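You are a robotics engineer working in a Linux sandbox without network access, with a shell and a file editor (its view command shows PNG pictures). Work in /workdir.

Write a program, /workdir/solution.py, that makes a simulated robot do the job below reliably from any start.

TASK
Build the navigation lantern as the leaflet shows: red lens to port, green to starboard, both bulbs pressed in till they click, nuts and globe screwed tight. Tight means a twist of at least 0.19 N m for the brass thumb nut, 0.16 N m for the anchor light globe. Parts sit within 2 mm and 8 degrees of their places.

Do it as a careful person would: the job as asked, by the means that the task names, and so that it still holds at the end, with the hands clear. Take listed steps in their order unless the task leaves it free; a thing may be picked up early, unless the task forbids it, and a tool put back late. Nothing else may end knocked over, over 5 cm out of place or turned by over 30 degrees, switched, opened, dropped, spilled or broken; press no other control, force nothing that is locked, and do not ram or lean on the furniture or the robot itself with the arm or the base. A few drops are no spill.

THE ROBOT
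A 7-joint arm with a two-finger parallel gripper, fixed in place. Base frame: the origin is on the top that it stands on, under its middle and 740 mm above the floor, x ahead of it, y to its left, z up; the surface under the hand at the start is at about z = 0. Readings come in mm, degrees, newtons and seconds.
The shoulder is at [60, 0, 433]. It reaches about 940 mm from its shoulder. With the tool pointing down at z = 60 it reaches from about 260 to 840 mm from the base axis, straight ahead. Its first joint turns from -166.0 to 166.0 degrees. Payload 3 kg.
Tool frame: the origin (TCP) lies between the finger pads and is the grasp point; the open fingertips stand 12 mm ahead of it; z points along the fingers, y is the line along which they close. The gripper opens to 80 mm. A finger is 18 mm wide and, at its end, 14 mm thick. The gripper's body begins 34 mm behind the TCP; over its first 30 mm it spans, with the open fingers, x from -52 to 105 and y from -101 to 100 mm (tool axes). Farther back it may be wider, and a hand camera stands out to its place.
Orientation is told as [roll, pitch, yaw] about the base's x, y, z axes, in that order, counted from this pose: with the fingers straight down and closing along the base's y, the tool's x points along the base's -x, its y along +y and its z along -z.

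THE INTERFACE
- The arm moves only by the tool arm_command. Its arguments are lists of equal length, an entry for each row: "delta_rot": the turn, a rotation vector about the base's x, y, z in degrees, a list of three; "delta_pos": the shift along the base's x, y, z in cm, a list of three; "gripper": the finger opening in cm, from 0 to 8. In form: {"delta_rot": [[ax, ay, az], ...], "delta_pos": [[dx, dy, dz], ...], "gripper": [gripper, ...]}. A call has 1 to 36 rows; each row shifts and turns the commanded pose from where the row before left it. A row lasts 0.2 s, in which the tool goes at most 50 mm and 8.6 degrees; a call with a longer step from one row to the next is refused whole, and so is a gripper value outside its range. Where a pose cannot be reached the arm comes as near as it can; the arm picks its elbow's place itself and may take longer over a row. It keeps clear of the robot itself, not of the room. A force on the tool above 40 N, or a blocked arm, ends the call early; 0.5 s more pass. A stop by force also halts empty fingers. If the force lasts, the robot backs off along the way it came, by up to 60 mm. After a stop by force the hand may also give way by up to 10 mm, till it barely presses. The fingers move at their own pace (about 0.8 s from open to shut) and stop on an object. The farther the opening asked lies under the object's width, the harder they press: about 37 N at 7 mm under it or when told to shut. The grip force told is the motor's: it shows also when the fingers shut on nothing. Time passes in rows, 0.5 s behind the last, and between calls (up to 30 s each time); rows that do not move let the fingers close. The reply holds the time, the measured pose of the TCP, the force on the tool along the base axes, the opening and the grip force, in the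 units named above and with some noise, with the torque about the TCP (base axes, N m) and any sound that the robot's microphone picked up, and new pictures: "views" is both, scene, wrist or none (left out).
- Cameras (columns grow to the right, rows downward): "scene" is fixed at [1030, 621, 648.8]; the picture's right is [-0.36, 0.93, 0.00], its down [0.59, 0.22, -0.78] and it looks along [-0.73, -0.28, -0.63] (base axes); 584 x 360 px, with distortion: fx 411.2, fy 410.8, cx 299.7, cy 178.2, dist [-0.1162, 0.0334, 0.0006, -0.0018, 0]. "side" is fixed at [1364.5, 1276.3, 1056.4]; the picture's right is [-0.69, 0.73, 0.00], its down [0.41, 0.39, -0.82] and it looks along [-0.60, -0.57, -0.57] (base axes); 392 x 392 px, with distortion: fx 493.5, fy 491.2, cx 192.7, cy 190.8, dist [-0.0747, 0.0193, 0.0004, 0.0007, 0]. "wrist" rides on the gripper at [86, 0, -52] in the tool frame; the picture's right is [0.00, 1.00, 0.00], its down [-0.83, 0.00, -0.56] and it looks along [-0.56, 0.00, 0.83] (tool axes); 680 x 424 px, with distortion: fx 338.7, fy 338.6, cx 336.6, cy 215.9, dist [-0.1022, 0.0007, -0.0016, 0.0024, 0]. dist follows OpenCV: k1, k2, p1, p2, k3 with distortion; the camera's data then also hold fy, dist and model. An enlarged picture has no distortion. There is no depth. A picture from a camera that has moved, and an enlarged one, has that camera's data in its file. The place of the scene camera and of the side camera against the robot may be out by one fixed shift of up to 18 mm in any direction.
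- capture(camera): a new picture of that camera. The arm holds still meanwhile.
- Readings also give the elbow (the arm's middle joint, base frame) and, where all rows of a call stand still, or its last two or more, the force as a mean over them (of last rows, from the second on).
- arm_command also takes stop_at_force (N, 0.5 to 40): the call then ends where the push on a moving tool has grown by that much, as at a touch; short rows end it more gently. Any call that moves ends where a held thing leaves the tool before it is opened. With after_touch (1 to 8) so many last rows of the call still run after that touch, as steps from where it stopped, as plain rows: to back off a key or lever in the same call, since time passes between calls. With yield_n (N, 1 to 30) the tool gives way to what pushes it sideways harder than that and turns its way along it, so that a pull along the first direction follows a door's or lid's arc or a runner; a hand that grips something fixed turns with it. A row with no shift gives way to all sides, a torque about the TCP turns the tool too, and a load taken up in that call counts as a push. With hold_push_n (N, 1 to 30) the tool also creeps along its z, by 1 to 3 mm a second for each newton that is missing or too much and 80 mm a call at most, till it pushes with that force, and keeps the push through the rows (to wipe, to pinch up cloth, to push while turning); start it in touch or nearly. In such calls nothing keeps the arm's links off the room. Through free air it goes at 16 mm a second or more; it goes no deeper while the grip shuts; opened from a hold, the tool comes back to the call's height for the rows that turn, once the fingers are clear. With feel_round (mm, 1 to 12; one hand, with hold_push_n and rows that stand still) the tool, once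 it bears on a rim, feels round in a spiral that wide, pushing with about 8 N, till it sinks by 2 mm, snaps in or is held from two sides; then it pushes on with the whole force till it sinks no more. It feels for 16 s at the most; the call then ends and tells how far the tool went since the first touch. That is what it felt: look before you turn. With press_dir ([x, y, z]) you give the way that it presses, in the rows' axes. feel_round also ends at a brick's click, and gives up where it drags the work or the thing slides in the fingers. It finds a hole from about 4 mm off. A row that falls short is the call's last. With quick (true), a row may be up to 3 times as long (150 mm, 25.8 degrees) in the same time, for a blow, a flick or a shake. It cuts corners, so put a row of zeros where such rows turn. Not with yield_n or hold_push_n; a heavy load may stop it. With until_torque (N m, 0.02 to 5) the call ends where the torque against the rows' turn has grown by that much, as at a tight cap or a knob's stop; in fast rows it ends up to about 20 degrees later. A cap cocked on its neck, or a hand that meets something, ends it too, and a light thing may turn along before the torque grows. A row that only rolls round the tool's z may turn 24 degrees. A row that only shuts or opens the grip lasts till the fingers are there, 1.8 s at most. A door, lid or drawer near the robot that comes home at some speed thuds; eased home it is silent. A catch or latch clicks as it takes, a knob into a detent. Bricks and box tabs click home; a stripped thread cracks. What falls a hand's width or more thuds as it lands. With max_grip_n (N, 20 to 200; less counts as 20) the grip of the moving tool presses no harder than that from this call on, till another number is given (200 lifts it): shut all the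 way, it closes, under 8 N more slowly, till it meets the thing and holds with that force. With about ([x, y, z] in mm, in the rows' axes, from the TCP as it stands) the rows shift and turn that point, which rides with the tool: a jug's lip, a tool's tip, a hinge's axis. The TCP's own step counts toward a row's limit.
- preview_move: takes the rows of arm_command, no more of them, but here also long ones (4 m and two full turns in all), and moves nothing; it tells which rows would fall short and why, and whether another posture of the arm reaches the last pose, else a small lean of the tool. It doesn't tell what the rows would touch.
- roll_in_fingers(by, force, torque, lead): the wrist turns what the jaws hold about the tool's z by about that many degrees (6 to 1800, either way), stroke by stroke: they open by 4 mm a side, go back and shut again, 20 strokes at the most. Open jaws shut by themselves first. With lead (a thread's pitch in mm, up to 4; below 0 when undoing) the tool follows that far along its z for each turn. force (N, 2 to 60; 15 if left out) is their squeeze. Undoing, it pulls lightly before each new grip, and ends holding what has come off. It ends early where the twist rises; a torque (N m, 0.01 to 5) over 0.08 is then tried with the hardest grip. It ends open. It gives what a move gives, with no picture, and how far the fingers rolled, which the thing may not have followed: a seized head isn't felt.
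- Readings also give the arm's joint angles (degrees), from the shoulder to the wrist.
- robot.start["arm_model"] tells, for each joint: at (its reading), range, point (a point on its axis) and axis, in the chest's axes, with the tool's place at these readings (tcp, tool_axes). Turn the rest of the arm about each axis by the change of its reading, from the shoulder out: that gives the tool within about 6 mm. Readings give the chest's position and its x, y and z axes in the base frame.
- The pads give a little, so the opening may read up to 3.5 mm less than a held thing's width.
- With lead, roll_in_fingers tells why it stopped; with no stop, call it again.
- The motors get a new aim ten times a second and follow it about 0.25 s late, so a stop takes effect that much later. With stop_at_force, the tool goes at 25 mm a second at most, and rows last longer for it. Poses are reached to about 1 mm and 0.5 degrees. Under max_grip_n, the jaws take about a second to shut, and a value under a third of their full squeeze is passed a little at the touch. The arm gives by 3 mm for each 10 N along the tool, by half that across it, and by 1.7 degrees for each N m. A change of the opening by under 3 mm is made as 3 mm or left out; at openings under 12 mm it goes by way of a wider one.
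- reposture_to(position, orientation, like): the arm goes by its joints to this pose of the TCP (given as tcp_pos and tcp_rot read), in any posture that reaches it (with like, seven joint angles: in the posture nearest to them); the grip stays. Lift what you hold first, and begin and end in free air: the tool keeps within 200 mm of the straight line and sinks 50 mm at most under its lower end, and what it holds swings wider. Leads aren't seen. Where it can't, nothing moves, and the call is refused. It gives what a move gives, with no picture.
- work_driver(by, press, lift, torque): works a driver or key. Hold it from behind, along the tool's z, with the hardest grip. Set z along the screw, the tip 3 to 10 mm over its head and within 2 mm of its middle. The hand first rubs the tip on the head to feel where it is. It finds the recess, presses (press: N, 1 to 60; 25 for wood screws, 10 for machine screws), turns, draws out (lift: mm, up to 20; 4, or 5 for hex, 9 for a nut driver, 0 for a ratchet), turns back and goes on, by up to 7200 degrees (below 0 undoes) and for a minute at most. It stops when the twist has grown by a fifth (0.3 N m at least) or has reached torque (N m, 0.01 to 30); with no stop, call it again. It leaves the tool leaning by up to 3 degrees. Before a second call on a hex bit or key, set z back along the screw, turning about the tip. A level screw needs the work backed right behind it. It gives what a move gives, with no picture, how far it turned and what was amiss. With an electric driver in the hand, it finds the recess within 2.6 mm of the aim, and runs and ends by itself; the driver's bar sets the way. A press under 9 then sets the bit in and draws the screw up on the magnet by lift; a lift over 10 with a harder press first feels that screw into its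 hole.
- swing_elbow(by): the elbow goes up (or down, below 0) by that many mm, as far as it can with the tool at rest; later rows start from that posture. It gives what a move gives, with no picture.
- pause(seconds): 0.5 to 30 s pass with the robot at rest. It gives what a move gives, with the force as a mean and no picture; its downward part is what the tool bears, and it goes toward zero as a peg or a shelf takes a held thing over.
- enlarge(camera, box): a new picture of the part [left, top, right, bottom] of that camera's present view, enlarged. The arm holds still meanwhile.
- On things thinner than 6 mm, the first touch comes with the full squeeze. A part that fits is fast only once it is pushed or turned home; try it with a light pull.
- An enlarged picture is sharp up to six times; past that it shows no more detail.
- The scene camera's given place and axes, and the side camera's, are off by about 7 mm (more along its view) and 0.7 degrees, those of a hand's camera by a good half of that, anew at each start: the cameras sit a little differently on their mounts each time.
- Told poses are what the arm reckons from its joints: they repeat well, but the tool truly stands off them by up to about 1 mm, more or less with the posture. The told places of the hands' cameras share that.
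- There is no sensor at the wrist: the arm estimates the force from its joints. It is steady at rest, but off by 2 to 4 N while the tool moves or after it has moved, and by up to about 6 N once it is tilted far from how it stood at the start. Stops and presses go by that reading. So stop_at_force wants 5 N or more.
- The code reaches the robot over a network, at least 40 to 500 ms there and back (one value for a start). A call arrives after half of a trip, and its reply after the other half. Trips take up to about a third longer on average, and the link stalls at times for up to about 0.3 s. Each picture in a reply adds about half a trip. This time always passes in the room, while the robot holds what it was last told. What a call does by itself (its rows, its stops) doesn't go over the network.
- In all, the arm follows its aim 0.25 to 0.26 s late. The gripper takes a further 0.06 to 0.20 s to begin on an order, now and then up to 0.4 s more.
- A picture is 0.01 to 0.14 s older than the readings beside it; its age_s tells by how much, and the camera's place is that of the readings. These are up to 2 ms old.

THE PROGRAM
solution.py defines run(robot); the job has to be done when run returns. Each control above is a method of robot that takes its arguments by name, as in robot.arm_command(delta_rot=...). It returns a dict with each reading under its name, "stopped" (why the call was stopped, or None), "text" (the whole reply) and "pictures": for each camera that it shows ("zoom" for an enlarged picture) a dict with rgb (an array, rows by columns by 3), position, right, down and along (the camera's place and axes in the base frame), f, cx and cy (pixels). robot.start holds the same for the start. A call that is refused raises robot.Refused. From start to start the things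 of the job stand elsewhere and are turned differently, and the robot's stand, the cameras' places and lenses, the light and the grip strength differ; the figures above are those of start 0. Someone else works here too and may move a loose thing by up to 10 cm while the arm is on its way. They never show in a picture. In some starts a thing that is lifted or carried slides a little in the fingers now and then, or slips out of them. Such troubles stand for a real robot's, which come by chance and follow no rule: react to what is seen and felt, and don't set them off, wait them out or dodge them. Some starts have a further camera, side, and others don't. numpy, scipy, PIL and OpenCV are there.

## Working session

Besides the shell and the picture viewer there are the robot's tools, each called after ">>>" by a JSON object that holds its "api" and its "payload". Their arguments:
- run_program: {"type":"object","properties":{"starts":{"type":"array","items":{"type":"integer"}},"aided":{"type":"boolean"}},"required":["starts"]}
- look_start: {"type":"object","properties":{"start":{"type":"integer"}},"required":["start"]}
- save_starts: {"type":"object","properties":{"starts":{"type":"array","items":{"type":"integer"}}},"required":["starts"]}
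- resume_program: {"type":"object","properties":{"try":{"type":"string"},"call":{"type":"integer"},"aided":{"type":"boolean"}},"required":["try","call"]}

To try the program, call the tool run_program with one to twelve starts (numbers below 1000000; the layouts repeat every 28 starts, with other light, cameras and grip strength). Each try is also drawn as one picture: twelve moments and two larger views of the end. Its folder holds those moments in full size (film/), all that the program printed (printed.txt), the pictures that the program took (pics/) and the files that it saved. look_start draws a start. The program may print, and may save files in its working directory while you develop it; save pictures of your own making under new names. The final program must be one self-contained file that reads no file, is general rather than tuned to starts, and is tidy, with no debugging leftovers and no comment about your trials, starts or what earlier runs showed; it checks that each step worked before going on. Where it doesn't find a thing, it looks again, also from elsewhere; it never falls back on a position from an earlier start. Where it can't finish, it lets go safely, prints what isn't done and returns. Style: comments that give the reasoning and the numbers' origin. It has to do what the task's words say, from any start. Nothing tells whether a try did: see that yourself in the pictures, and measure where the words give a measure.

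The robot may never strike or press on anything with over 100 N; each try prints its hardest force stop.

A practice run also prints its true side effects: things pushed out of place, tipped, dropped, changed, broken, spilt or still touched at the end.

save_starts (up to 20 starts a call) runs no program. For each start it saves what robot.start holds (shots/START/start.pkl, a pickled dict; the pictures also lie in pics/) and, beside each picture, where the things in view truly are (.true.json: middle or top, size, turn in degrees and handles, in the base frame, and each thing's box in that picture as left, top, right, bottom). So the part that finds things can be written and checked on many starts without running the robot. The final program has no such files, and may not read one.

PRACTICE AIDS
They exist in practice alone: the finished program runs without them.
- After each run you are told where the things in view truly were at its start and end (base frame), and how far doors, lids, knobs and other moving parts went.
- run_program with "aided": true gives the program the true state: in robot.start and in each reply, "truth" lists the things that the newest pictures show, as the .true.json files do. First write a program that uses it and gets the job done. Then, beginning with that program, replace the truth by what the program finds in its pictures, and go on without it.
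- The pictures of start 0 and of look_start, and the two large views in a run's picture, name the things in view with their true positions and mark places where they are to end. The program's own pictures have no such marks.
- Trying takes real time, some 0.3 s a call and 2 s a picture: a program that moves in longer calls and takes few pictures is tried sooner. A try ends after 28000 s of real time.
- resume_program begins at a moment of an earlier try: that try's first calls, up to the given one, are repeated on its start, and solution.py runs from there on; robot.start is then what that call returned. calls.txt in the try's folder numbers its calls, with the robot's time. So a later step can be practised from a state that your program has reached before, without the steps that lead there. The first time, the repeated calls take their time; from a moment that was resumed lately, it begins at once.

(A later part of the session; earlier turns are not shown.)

```bash
cd /workdir && ls && wc -l src/*.py tmp/*.py
```

```text
build.py
pics
runs
shots
solution.py
src
start0
tmp
  140 src/10_geom.py
  188 src/20_fit.py
   58 src/30_shapes.py
   82 src/35_kinds.py
  147 src/40_arm.py
  280 src/50_plan.py
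  103 src/60_bench.py
   31 src/dev_log.py
   13 tmp/a.py
   35 tmp/dev.py
   23 tmp/foot1.py
   20 tmp/foot2.py
   56 tmp/foot3.py
   33 tmp/geo.py
   23 tmp/hand1.py
   12 tmp/ik1.py
    9 tmp/logm.py
    9 tmp/mont.py
   27 tmp/parts1.py
   24 tmp/parts2.py
   19 tmp/plan1.py
   12 tmp/plan2.py
   18 tmp/sheet.py
   94 tmp/t1.py
   14 tmp/t1a.py
   23 tmp/t1b.py
   15 tmp/t2.py
   20 tmp/t3.py
   30 tmp/truth.py
 1558 total
```

```bash
cd /workdir && cat src/00*.py src/10_geom.py src/20_fit.py
```

```text
import copy
import itertools
from collections import namedtuple

import cv2
import numpy as np
from scipy.spatial.transform import Rotation

# ---------------------------------------------------------------------------------------------
# Poses (4 x 4, millimetres) and shapes
# ---------------------------------------------------------------------------------------------

X, Y, Z = np.eye(3)
FINGERS_DOWN = np.diag([-1.0, 1.0, -1.0])


def unit(v):
    v = np.asarray(v, float)
    return v / np.maximum(np.linalg.norm(v, axis=-1, keepdims=True), 1e-12)


def turn(axis, degrees=1.0):
    return Rotation.from_rotvec(np.radians(np.asarray(axis, float) * degrees)).as_matrix()


def rotvec(R):
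    return np.degrees(Rotation.from_matrix(R[:3, :3]).as_rotvec())


def pose(p=(0, 0, 0), R=None):
    T = np.eye(4)
    T[:3, 3] = p
    if R is not None:
        T[:3, :3] = R
    return T


def inv(T):
    return pose(-T[:3, :3].T @ T[:3, 3], T[:3, :3].T)


def carry(T, points):
    return np.asarray(points, float) @ T[:3, :3].T + T[:3, 3]


def shifted(T, by):
    return pose(T[:3, 3] + by, T[:3, :3])


def twist(v):
    """A small motion: three shifts in mm, then three turns in degrees."""
    return pose(v[:3], turn(v[3:]))


def untwist(T):
    return np.r_[T[:3, 3], rotvec(T)]


def angle(a, b):
    return np.degrees(np.arccos(np.clip(np.dot(unit(a), unit(b)), -1, 1)))


def heading(v):
    return np.degrees(np.arctan2(v[1], v[0]))


def wrap(degrees):
    return (degrees + 180) % 360 - 180


def prism(outline, z0, z1):
    """The faces of an upright prism on a convex, anticlockwise outline."""
    low = [(x, y, z0) for x, y in outline]
    high = [(x, y, z1) for x, y in outline]
    sides = [[low[i - 1], low[i], high[i], high[i - 1]] for i in range(len(low))]
    return [np.array(f, float) for f in sides + [high, low[::-1]]]


def block(x0, x1, y0, y1, z0, z1):
    return prism([(x0, y0), (x1, y0), (x1, y1), (x0, y1)], z0, z1)


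def lathe(profile, span=360.0, n=32):
    """The faces made by turning a closed, anticlockwise (radius, height) profile about z."""
    a = np.radians(np.linspace(-span / 2, span / 2, n + 1))
    rings = [np.c_[r * np.cos(a), r * np.sin(a), np.full(n + 1, z)] for r, z in profile]
    faces = []
    for k in range(len(profile)):
        u, v = rings[k - 1], rings[k]
        if profile[k - 1][0] == 0 and profile[k][0] == 0:
            continue
        if profile[k - 1][0] == 0:
            faces.append(v[:0:-1])
        elif profile[k][0] == 0:
            faces.append(u[:-1])
        else:
            faces += [np.array([u[i], u[i + 1], v[i + 1], v[i]]) for i in range(n)]
    if span < 360:
        faces += [np.array([r[0] for r in rings]), np.array([r[-1] for r in rings[::-1]])]
    return faces


def moved(faces, T):
    return [carry(T, f) for f in faces]


class Shape:
    """A solid of convex faces, with the edges that a camera could see of it."""

    def __init__(self, faces):
        self.faces = faces
        self.normals = unit([np.cross(f, np.roll(f, -1, 0)).sum(0) for f in faces])
        self.triangles = np.array([f[[0, i, i + 1]] for f in faces for i in range(1, len(f) - 1)])
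        self.corners = np.unique(np.round(np.vstack(faces), 4), axis=0)
        self.middle = (self.corners.min(0) + self.corners.max(0)) / 2
        self.radius = np.linalg.norm(self.corners - self.middle, axis=1).max()
        waiting, edges = {}, []
        for k, f in enumerate(faces):
            keys = [tuple(np.round(p, 3) + 0.0) for p in f]
            for i in range(len(f)):
                other = waiting.pop((keys[i], keys[i - 1]), None)
                if other is None:
                    waiting[keys[i - 1], keys[i]] = k
                else:
                    edges.append((f[i - 1], f[i], self.normals[k], self.normals[other]))
        self.start, self.end, self.left, self.right = np.array(edges).transpose(1, 0, 2)
        self.crease = (self.left * self.right).sum(1) < np.cos(np.radians(40))

    def surface(self, step):
        """Points about step apart on the faces, corners and edges among them."""
        rings = []
        for f in self.faces:
            middle, run = f.mean(0), np.roll(f, -1, 0) - f
            inward = np.linalg.norm(np.cross(unit(run), f - middle), axis=1).min()
            outline = np.vstack([np.linspace(p, p + d, int(np.linalg.norm(d) / step) + 2)
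                                 for p, d in zip(f, run)])
            rings += [middle + s * (outline - middle) for s in np.arange(1, 0, -step / inward)]
        points = np.vstack([self.corners] + rings)
        first = np.unique(np.round(points / step * 1.5), axis=0, return_index=True)[1]
        return points[first].astype(np.float32)


# ---------------------------------------------------------------------------------------------
# Fitting shapes to the edges in pictures
# ---------------------------------------------------------------------------------------------

class View:
    """A picture, and the pose of the camera that took it."""

    def __init__(self, picture, tool=None, width=80.0):
        self.rgb = np.ascontiguousarray(picture["rgb"][..., :3])
        self.size = np.array(self.rgb.shape[1::-1])
        self.f = np.array([picture["f"], picture.get("fy", picture["f"])])
        self.centre = np.array([picture["cx"], picture["cy"]])
        self.dist = np.array(picture.get("dist", np.zeros(5)), float)
        axes = np.c_[picture["right"], picture["down"], picture["along"]]
        self.told = pose(picture["position"], Rotation.from_matrix(axes).as_matrix())
        self.camera = self.told
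        self.tool, self.width = tool, width
        self.smooth = cv2.GaussianBlur(self.rgb.astype(np.float32), (0, 0), 0.7)

    def pixels(self, q):
        """Where points in the camera's frame fall in the picture (OpenCV's lens model)."""
        x, y = (q[..., i] / np.maximum(q[..., 2], 1.0) for i in (0, 1))
        if self.dist.any():
            k1, k2, p1, p2, k3 = self.dist[:5]
            r2 = np.minimum(x * x + y * y, 2.5)
            k = 1 + r2 * (k1 + r2 * (k2 + r2 * k3))
            x, y = (x * k + 2 * p1 * x * y + p2 * (r2 + 2 * x * x),
                    y * k + 2 * p2 * x * y + p1 * (r2 + 2 * y * y))
        return np.stack([x, y], -1) * self.f + self.centre

    def project(self, points):
        return self.pixels(carry(inv(self.camera), points))

    def within(self, uv, border=0.0):
        return ((uv >= border) & (uv <= self.size - 1 - border)).all(-1)

    def rays(self, uv):
        K = np.array([[self.f[0], 0, self.centre[0]], [0, self.f[1], self.centre[1]], [0, 0, 1]])
        xy = cv2.undistortPoints(np.asarray(uv, float).reshape(-1, 1, 2), K, self.dist)[:, 0]
        return np.c_[xy, np.ones(len(xy))] @ self.camera[:3, :3].T

    def on_level(self, uv, z):
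        """The points at height z that these pixels show."""
        d, eye = self.rays(uv), self.camera[:3, 3]
        return eye + d * ((z - eye[2]) / np.minimum(d[:, 2], -1e-3))[:, None]

    def sample(self, uv, image=None):
        uv = np.asarray(uv, np.float32)
        return cv2.remap(self.smooth if image is None else image, uv[..., 0], uv[..., 1],
                         cv2.INTER_LINEAR, borderMode=cv2.BORDER_REPLICATE)

    def mask(self, shape, T):
        """The pixels that a shape at pose T covers."""
        out = np.zeros(self.rgb.shape[:2], np.uint8)
        q = carry(inv(self.camera) @ T, shape.triangles)
        q = q[(q[..., 2] > 10).all(1)]
        for corners in np.round(np.clip(self.pixels(q), -4e3, 4e3) * 8).astype(np.int32):
            cv2.fillConvexPoly(out, corners, 1, shift=3)
        return out


def covered(points, triangles, gap=0.6):
    """Which points (camera frame) have a triangle more than gap mm in front of them."""
    a, b, c = triangles.transpose(1, 0, 2)
    n = np.cross(b - a, c - a)
    level = (n * a).sum(1)
    a, b, c, n, level = (v[level < 0] for v in (a, b, c, n, level))
    d = unit(points)
    hit = (d @ np.cross(a, b).T <= 0) & (d @ np.cross(b, c).T <= 0) & (d @ np.cross(c, a).T <= 0)
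    reach = level / np.minimum(d @ n.T, -1e-9)
    return (hit & (reach < np.linalg.norm(points, axis=1)[:, None] - gap)).any(1)


def visible_edges(view, shape, T, blockers=(), count=260):
    """Points along the edges in sight of a shape at pose T in the camera's frame.

    Gives them in the shape's frame, with the edge's direction and whether it is the outline.
    """
    eye = inv(T)[:3, 3]
    left = ((eye - shape.start) * shape.left).sum(1) > 0
    right = ((eye - shape.start) * shape.right).sum(1) > 0
    rim = left != right
    k = np.flatnonzero(rim | (left & right & shape.crease))
    start, run = shape.start[k], shape.end[k] - shape.start[k]
    length = np.linalg.norm(np.cross(run, unit(start - eye)), axis=1)
    ends = np.cumsum(length)
    at = (np.arange(2 * count) + 0.5) / (2 * count) * ends[-1]
    j = np.searchsorted(ends, at)
    points = start[j] + run[j] * (1 - (ends[j] - at) / length[j])[:, None]
    along = unit(run[j]) * np.where(left[k[j]], 1, -1)[:, None]
    q = carry(T, points)
    keep = view.within(view.pixels(q), 4) & (q[:, 2] > 20)
    own = carry(T, shape.triangles)
    keep[keep] = ~covered(q[keep], own)
    for other, U in blockers:
        keep[keep] = ~covered(q[keep], carry(U, other.triangles), 0.0)
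    points, along, q, rim = points[keep], along[keep], q[keep], rim[k[j]][keep]
    outward = unit(np.cross(q, along @ T[:3, :3].T))
    rim[rim] = ~covered((q + 0.3 * outward)[rim], own, -1e4)
    return points, along, rim


def edge_candidates(view, uv, normal, reach, keep=4):
    """The strongest colour steps within reach pixels across an edge: offsets and strengths."""
    s = np.arange(-np.ceil(reach) - 2, np.ceil(reach) + 2.1, 0.5)
    line = uv[:, None] + s[None, :, None] * normal[:, None]
    side = 1.5 * normal[:, None, ::-1] * (1, -1)
    colour = (view.sample(line - side) + view.sample(line) + view.sample(line + side)) / 3
    colour = np.sqrt(colour + 12.0) * 22
    step = np.linalg.norm(colour[:, 4:] - colour[:, :-4], axis=2)
    before, here, after = step[:, :-2], step[:, 1:-1], step[:, 2:]
    peak = np.where((here > before) & (here >= after) & view.within(line[:, 3:-3], 1), here, 0)
    offset = s[3:-3] + 0.25 * (before - after) / np.minimum(before - 2 * here + after, -1e-6)
    best = np.argsort(-peak, axis=1)[:, :keep]
    return np.take_along_axis(offset, best, 1), np.take_along_axis(peak, best, 1)


class Sighting:
    """One shape in one view; place(x) is its pose in the camera's frame for the unknowns x."""

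    def __init__(self, view, shape, place, blockers=(), inner=0.4, count=260):
        self.view, self.shape, self.place = view, shape, place
        self.blockers, self.inner, self.count = blockers, inner, count
        self.support = self.seen = 0.0

    def match(self, x, reach):
        view, T = self.view, self.place(x)
        self.points, along, self.rim = visible_edges(view, self.shape, T, self.blockers, self.count)
        if self.inner == 0:
            self.points, along, self.rim = (v[self.rim] for v in (self.points, along, self.rim))
        self.seen = len(self.points)
        if self.seen:
            self.uv = view.pixels(carry(T, self.points))
            ahead = view.pixels(carry(T, self.points + 0.05 * along)) - self.uv
            self.normal = unit(ahead)[:, ::-1] * (-1, 1)
            self.scale = view.f[0] / np.median(carry(T, self.points)[:, 2])
            self.offsets, steps = edge_candidates(view, self.uv, self.normal,
                                                  max(3.0, reach * self.scale))
            # Soft shadows and grain give steps under about 5; a real edge gives 15 and more.
            self.worth = steps ** 3 / (steps ** 3 + 11.0 ** 3) * (0.7 + 0.3 * np.tanh(steps / 60))

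    def moved_by(self, x):
        return ((self.view.pixels(carry(self.place(x), self.points)) - self.uv) * self.normal).sum(1)

    def equations(self, x, blur):
        """Weighted rows that pull each edge point toward the steps near it."""
        here = self.moved_by(x)
        sigma = max(0.8, blur * self.scale)
        miss = self.offsets - here[:, None]
        weight = self.worth * np.exp(-0.5 * (miss / sigma) ** 2)
        best = weight.argmax(1)[:, None]
        miss, weight = (np.take_along_axis(v, best, 1)[:, 0] for v in (miss, weight))
        near = np.abs(self.offsets - here[:, None]) < max(1.5, 0.45 * self.scale)
        backed = (self.worth * near).max(1) > 0.3
        self.support = backed[self.rim].mean() if self.rim.any() else backed.mean()
        # Neighbouring points err together, so a whole outline counts as about 60 readings.
        weight = weight * np.where(self.rim, 1.0, self.inner) * 60 / self.count
        J = np.array([self.moved_by(x + 0.01 * e) - here for e in np.eye(len(x))]).T / 0.01
        w = np.sqrt(weight) / max(0.4, 0.5 * sigma)
        return J * w[:, None], miss * w


def settle(sightings, spread, reach=3.0, x=None, prior=None):
    """Finds the unknowns x that lay the shapes' edges on those of the pictures.

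    spread is how far each unknown may be from zero, reach how far (mm) the edges may be off at
    first. The search narrows step by step. prior(x) gives further misses, in standard deviations.
    """
    spread = np.asarray(spread, float)
    x = np.zeros(len(spread)) if x is None else np.array(x, float)
    blur = reach / 2
    while True:
        for s in sightings:
            s.match(x, 2.5 * blur)
        for _ in range(3):
            rows = [s.equations(x, blur) for s in sightings if s.seen]
            rows.append((np.diag(1 / spread), -x / spread))
            if prior is not None:
                here = prior(x)
                J = np.array([prior(x + 0.01 * e) - here for e in np.eye(len(x))]).T / 0.01
                rows.append((J, -here))
            J, miss = np.vstack([r[0] for r in rows]), np.concatenate([r[1] for r in rows])
            x = x + np.linalg.lstsq(J, miss, rcond=None)[0]
        if blur < 0.16:
            return x
        blur *= 0.6cat: 'src/00*.py': No such file or directory
```

```bash
cd /workdir && cat src/30_shapes.py src/35_kinds.py src/40_arm.py
```

```text
# ---------------------------------------------------------------------------------------------
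# The kit. Sizes are measured from enlarged pictures. A part's origin lies at its bottom, on its
# axis. The foot's frame has x to the bow, y to port and its origin on the table.
# ---------------------------------------------------------------------------------------------

BOARD_TOP, PLATE_TOP, FLOOR, RIM, SOCKET_TOP, DECK_SEAT, STUD_TOP = 9, 21, 45.5, 53, 58, 91.5, 107
BOARD = (-190.0, 140.0, -420.0, 420.0)
SECTOR = 112.5  # the side lights' arc: screens and studs stand at this bearing from the bow
STUDS = [pose(R=turn(Z, a)) @ pose([57, 0, 0]) for a in (0, SECTOR, -SECTOR)]
SLOTS = [pose(R=turn(Z, a)) @ pose([31.75, 0, FLOOR]) for a in (0, SECTOR, -SECTOR)]


def bulb_shape(base, body, length):
    return Shape(lathe([(0, 0), (base - 1.2, 0), (base, 1.2), (base, 14), (body, 14),
                        (body, length - 2), (body - 2, length), (0, length)], n=24))


def lens_shape(span):
    return Shape(lathe([(39.2, 0), (40, 1), (40, 45), (36, 45), (36, 1), (36.8, 0)], span, 16))


def deck_shape():
    faces = lathe([(0, 0), (48, 0), (48, 4), (20, 4), (20, 18), (16.4, 18), (16.4, 4), (9.2, 4),
                   (9.2, 16.3), (5.6, 16.3), (5.6, 4), (0, 4)], n=40)
    for stud in STUDS:
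        faces += moved(lathe([(8, 0), (8, 4), (3.5, 4), (3.5, 0)], n=16), stud)
    return Shape(faces)


def foot_shape():
    faces = lathe([(0, 41), (48, 41), (48, FLOOR), (44, FLOOR), (44, RIM), (40.5, RIM),
                   (40.5, FLOOR), (35.5, FLOOR), (35.5, RIM), (32, RIM), (32, FLOOR), (0, FLOOR)])
    return Shape(faces + moved(SCREEN.faces, SLOTS[0]))


SCREEN = Shape(block(-13.5, 10.3, -2.5, 2.5, 0, 46) + block(10.3, 13.5, -2.5, 2.5, 0, 7.6)
               + block(10.3, 13.5, -7.9, 7.9, 7.6, 46))
NUT = Shape(lathe([(7, 0), (7, 5), (12.3, 5), (12.3, 15), (3.3, 15), (3.3, 0)], n=24))
GLOBE = Shape(lathe([(0, 0), (26.3, 0), (26.3, 14.5), (25, 14.5), (25, 47), (26.4, 47),
                     (26.4, 51), (0, 51)]))
DECK = deck_shape()
PLATE = Shape(block(-85, 85, -100, 100, PLATE_TOP - 0.1, PLATE_TOP))
LABELS = Shape(block(-61, -41, 54.5, 96.5, PLATE_TOP, PLATE_TOP + 0.01)
               + block(-61, -41, -96.5, -54.5, PLATE_TOP, PLATE_TOP + 0.01))
FOOT = foot_shape()
SOCKET = Shape(lathe([(11.5, FLOOR), (11.5, SOCKET_TOP), (7.7, SOCKET_TOP), (7.7, FLOOR)], n=24))
POSTS = Shape([f for stud in STUDS for f in
               moved(lathe([(0, FLOOR), (3, FLOOR), (3, STUD_TOP), (0, STUD_TOP)], n=12), stud)])


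def fingers(width):
    """The two fingers in the tool's frame, a little oversize, for what they hide."""
    faces = []
    for side in (pose(), pose(R=turn(Z, 180))):
        y = width / 2
        section = [(y, 13), (y, -40), (y + 28, -40), (y + 28, -24), (y + 15, -4), (y + 15, 13)]
        faces += moved(prism(section, -10.5, 10.5), side @ pose(R=np.c_[Y, Z, X]))
    return Shape(faces)
class Kind:
    """A kind of part: its shape, the ways it can rest and the ways the fingers can take it.

    pinches are (grasp point, closing direction, width, cost). The hand may come from any side of
    the closing direction; lean is its angle from straight above the upright part. Only grasps
    that lean by most_lean or less can put the part in its place.
    """

    def __init__(self, name, colour, shape, rests, pinches, most_lean, turned=False):
        self.name, self.colour, self.shape, self.turned = name, colour, shape, turned
        self.rests = [np.eye(3)] + rests
        found = []
        for point, closing, width, cost in pinches:
            for y in (unit(closing), -unit(closing)):
                level = abs(y[2]) < 0.5
                z = -Z if level else X
                for lean in range(-180, 180, 10):
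                    found.append((pose(point, turn(y, lean) @ np.c_[np.cross(y, z), y, z]), width,
                                  cost, level and abs(lean) <= most_lean))
        self.grasps, self.widths, self.costs, self.final = map(np.array, zip(*found))
        self.cloud = shape.surface(2.5)

    def bite(self, G, width):
        """How far inside the pads the part is touched, for tool poses G in the part's frame.

        It is below zero where a finger's shank or the palm would meet the part first.
        """
        G = G.astype(np.float32)
        x, y, z = ((self.cloud - G[:, None, :3, 3]) @ G[:, :3, :3]).transpose(2, 0, 1)
        inside, half = np.minimum(9 - abs(x), 12 - abs(z)), width[:, None] / 2
        depth = np.minimum(*(np.where(side * y > half - 1, inside, -1).max(1) for side in (1, -1)))
        fouled = (abs(x) < 9) & (z < 12) & (abs(y) > half + 1.6) | (abs(x) < 20) & (z < -31)
        return np.where(fouled.any(1), -1, depth)

    def resting(self, rest, x, y, level, yaw):
        """The pose of such a part in one of its rests, with its middle over x, y."""
        R = turn(Z, yaw) @ self.rests[rest]
        middle = R @ self.shape.middle
        return pose([x - middle[0], y - middle[1], level - (self.shape.corners @ R[2]).min()], R)

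    def levelled(self, T):
        """The same pose; a round part that lies is taken to lie with its y level."""
        if self.turned and abs(T[2, 2]) < 0.9:
            return T @ pose(R=turn(Z, heading(-T[2, :3])))
        return T

    def rest_of(self, T):
        return int(np.argmax([self.levelled(T)[2, :3] @ R[2] for R in self.rests]))


def round_pinches(heights, width):
    return [([0, 0, z], turn(Z, a) @ Y, width, 0.5 * k)
            for k, z in enumerate(heights) for a in range(0, 180, 15)]


def bulb_kind(name, colour, base, body, length):
    pinches = round_pinches([length - 9], 2 * body) + [([0, 0, length / 2], Z, length, 2)]
    return Kind(name, colour, bulb_shape(base, body, length), [ON_SIDE, ON_HEAD], pinches, 0, True)


def lens_kind(name, colour, span):
    # By the wall, with the whole finger on it, or by the two ends.
    pinches = [(turn(Z, a) @ [38, 0, 36], turn(Z, a) @ X, 4.5, abs(a) / 15)
               for a in range(-40, 41, 10) if abs(a) < span / 2 - 15]
    end = turn(Z, span / 2) @ [40, 0, 0]
    pinches += [([end[0], 0, z], Y, 2 * end[1], 2) for z in (32, 22)] + [([38, 0, 22.5], Z, 45, 2)]
    return Kind(name, colour, lens_shape(span), [turn(Y, -90), ON_SIDE, ON_HEAD], pinches, 20)


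ON_SIDE, ON_HEAD = turn(Y, 90), turn(Y, 180)
LARGE_BULB = bulb_kind("large bulb", "white", 7.5, 12, 40)
SMALL_BULB = bulb_kind("small bulb", "blue", 5.5, 9.2, 38)
RED_LENS = lens_kind("red lens", "red", 93.3)
GREEN_LENS = lens_kind("green lens", "green", 93.3)
STERN_LENS = lens_kind("stern lens", "white", 115.9)
# A fallen screen is propped up by its flange: 5.4 mm over 24 mm is 13 degrees.
LIGHT_SCREEN = Kind("screen", "black", SCREEN,
                    [turn(X, 90) @ turn(Z, 13), turn(X, -90) @ turn(Z, -13), ON_SIDE, ON_HEAD],
                    [([-2.5, 0, 37], Y, 5, 0), ([0, 0, 35], X, 27, 1.5), ([0, 0, 23], X, 27, 2)], 20)
LANTERN_DECK = Kind("deck", "black", DECK, [], round_pinches([18], 40), 0)
THUMB_NUT = Kind("nut", "brass", NUT, [ON_SIDE, ON_HEAD], round_pinches([15, 10], 24.6), 0, True)
ANCHOR_GLOBE = Kind("globe", "black", GLOBE, [ON_SIDE, ON_HEAD], round_pinches([45, 30], 52), 0, True)
# ---------------------------------------------------------------------------------------------
# The arm
# ---------------------------------------------------------------------------------------------

class Trouble(Exception):
    """A step did not work; the message says what was seen or felt."""


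def told_pose(reading):
    R = Rotation.from_euler("xyz", reading["tcp_rot"], degrees=True).as_matrix()
    return pose(reading["tcp_pos"], R @ FINGERS_DOWN)


class Chain:
    """The arm's joints, for many postures at once."""

    def __init__(self, start):
        model = start["arm_model"]
        chest = pose(start["chest position"], np.transpose(start["chest axes"]))
        self.at = np.array(model["at"])
        self.low, self.high = np.transpose(model["range"])
        self.points = carry(chest, model["point"])
        self.axes = unit(np.array(model["axis"]) @ chest[:3, :3].T)
        self.tool = chest @ pose(model["tcp"], Rotation.from_matrix(
            np.transpose(model["tool_axes"])).as_matrix())
        self.cross = np.array([np.cross(np.eye(3), a) for a in self.axes])

    def forward(self, q):
        """For postures q: a point on each joint's axis, the axes, and the tool's pose."""
        a = np.radians(q - self.at)[..., None, None]
        turns = np.eye(3) + np.sin(a) * self.cross + (1 - np.cos(a)) * (self.cross @ self.cross)
        R, t = np.tile(np.eye(3), (len(q), 1, 1)), np.zeros((len(q), 3))
        points, axes = [], []
        for j in range(7):
            points.append(R @ self.points[j] + t)
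            axes.append(R @ self.axes[j])
            R = R @ turns[:, j]
            t = points[-1] - R @ self.points[j]
        T = np.tile(np.eye(4), (len(q), 1, 1))
        T[:, :3, :3], T[:, :3, 3] = R, t
        return np.stack(points, 1), np.stack(axes, 1), T @ self.tool

    def solve(self, T, seed=None):
        """Elbow-up postures for tool poses T, and the degrees left to the nearest joint limit.

        The third joint stays at zero, so a pose has one posture and its path can be foreseen.
        """
        T = np.reshape(T, (-1, 4, 4))
        if seed is None:
            wrist = T[:, :3, 3] - 200 * T[:, :3, 2] - self.points[0]
            q = np.tile([0.0, 15, 0, 125, 0, 45, 0], (len(T), 1))
            q[:, 0] = heading(wrist.T)
            down = Rotation.from_matrix(T[:, :3, :3] @ FINGERS_DOWN).as_quat()
            q[:, 6] = q[:, 0] - 2 * np.degrees(np.arctan2(down[:, 2], down[:, 3]))
        else:
            q = np.array(np.broadcast_to(seed, (len(T), 7)))
        free, busy = [0, 1, 3, 4, 5, 6], np.arange(len(T))
        for _ in range(25):
            points, axes, now = self.forward(q[busy])
            off = Rotation.from_matrix(T[busy, :3, :3] @ now[:, :3, :3].transpose(0, 2, 1))
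            # A radian counts as 300 mm, about the distance from the wrist to the fingers.
            miss = np.c_[T[busy, :3, 3] - now[:, :3, 3], 300 * off.as_rotvec()]
            far = np.linalg.norm(miss, axis=1) > 0.3
            J = np.concatenate([np.cross(axes, now[:, None, :3, 3] - points), 300 * axes], 2)
            busy, J, miss = busy[far], J[far][:, free], miss[far]
            if not len(busy):
                break
            step = np.linalg.solve(J @ J.transpose(0, 2, 1) + 60 * np.eye(6), J @ miss[..., None])
            step = np.degrees(step[..., 0])
            q[np.ix_(busy, free)] += step / np.maximum(1, np.abs(step).max(1) / 25)[:, None]
        middle = (self.low + self.high) / 2
        q = middle + wrap(q - middle)
        # The elbow loses its leverage when nearly straight, and a forearm rolled far over would
        # flip the wrist on the way there.
        low = np.maximum(self.low, [-180, -90, -180, 35, -115, -30, -360])
        high = np.minimum(self.high, [180, 90, 180, 180, 115, 180, 360])
        room = np.minimum(q - low, high - q).min(1)
        room[busy] = -99
        return q, room


class Arm:
    """The robot's controls, in poses. Rows add to the commanded pose, so that is kept as aim."""

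    def __init__(self, robot):
        self.robot = robot
        self.chain = Chain(robot.start)
        self.note(robot.start)
        self.aim, self.opening = self.tool, self.width

    def note(self, reply):
        self.reply, self.heard = reply, reply.get("heard", "")
        self.short = reply.get("out of reach, approached as far as the arm can")
        self.stopped = reply["stopped"] or self.short
        self.tool, self.joints = told_pose(reply), np.array(reply["joint angles"])
        self.width, self.force = reply["width"], np.array(reply["wrist_force"])
        self.torque = np.array(reply["wrist_torque"])
        return reply

    def jump(self, T, q, splits=3):
        """Goes by the joints to pose T in posture q; a way that is refused is taken in halves."""
        angles = Rotation.from_matrix(T[:3, :3] @ FINGERS_DOWN).as_euler("xyz", degrees=True)
        try:
            self.note(self.robot.reposture_to(position=T[:3, 3].tolist(),
                                              orientation=angles.tolist(), like=q.tolist()))
        except self.robot.Refused as refusal:
            if not splits:
                raise Trouble(f"the arm can't go there: {refusal}")
            half = (self.joints + q) / 2
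            return (self.jump(self.chain.forward(half[None])[2][0], half, splits - 1)
                    and self.jump(T, q, splits - 1))
        self.aim = self.tool if self.stopped else T
        return not self.stopped

    def rows(self, poses):
        """The arguments that take the aim through these poses."""
        steps = list(zip([self.aim] + poses[:-1], poses))
        return dict(delta_pos=[((b - a)[:3, 3] / 10).tolist() for a, b in steps],
                    delta_rot=[rotvec(b[:3, :3] @ a[:3, :3].T).tolist() for a, b in steps],
                    gripper=[self.opening / 10] * len(poses))

    def follow(self, poses, **options):
        for k in range(0, len(poses), 36):
            self.note(self.robot.arm_command(**self.rows(poses[k:k + 36]), **options))
            if self.stopped or "hold_push_n" in options:
                self.aim = self.tool
                return not self.stopped
            self.aim = poses[k:k + 36][-1]
        return True

    def between(self, A, B, step):
        shift, swing = (B - A)[:3, 3], rotvec(B[:3, :3] @ A[:3, :3].T)
        n = int(max(np.linalg.norm(shift) / step, np.linalg.norm(swing) / 8)) + 1
        return [pose(A[:3, 3] + shift * k / n, turn(swing, k / n) @ A[:3, :3])
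                for k in range(1, n + 1)]

    def line(self, T, step=25.0, **options):
        """Goes straight to T, by step mm a row at most."""
        return self.follow(self.between(self.aim, T, step), **options)

    def grip(self, opening, **options):
        self.opening = float(np.clip(opening, 0, 80))
        return self.follow([self.aim], **options)

    def rest(self, rows=3):
        """Stands still, for a force reading that is a mean."""
        return self.follow([self.aim] * rows)
```

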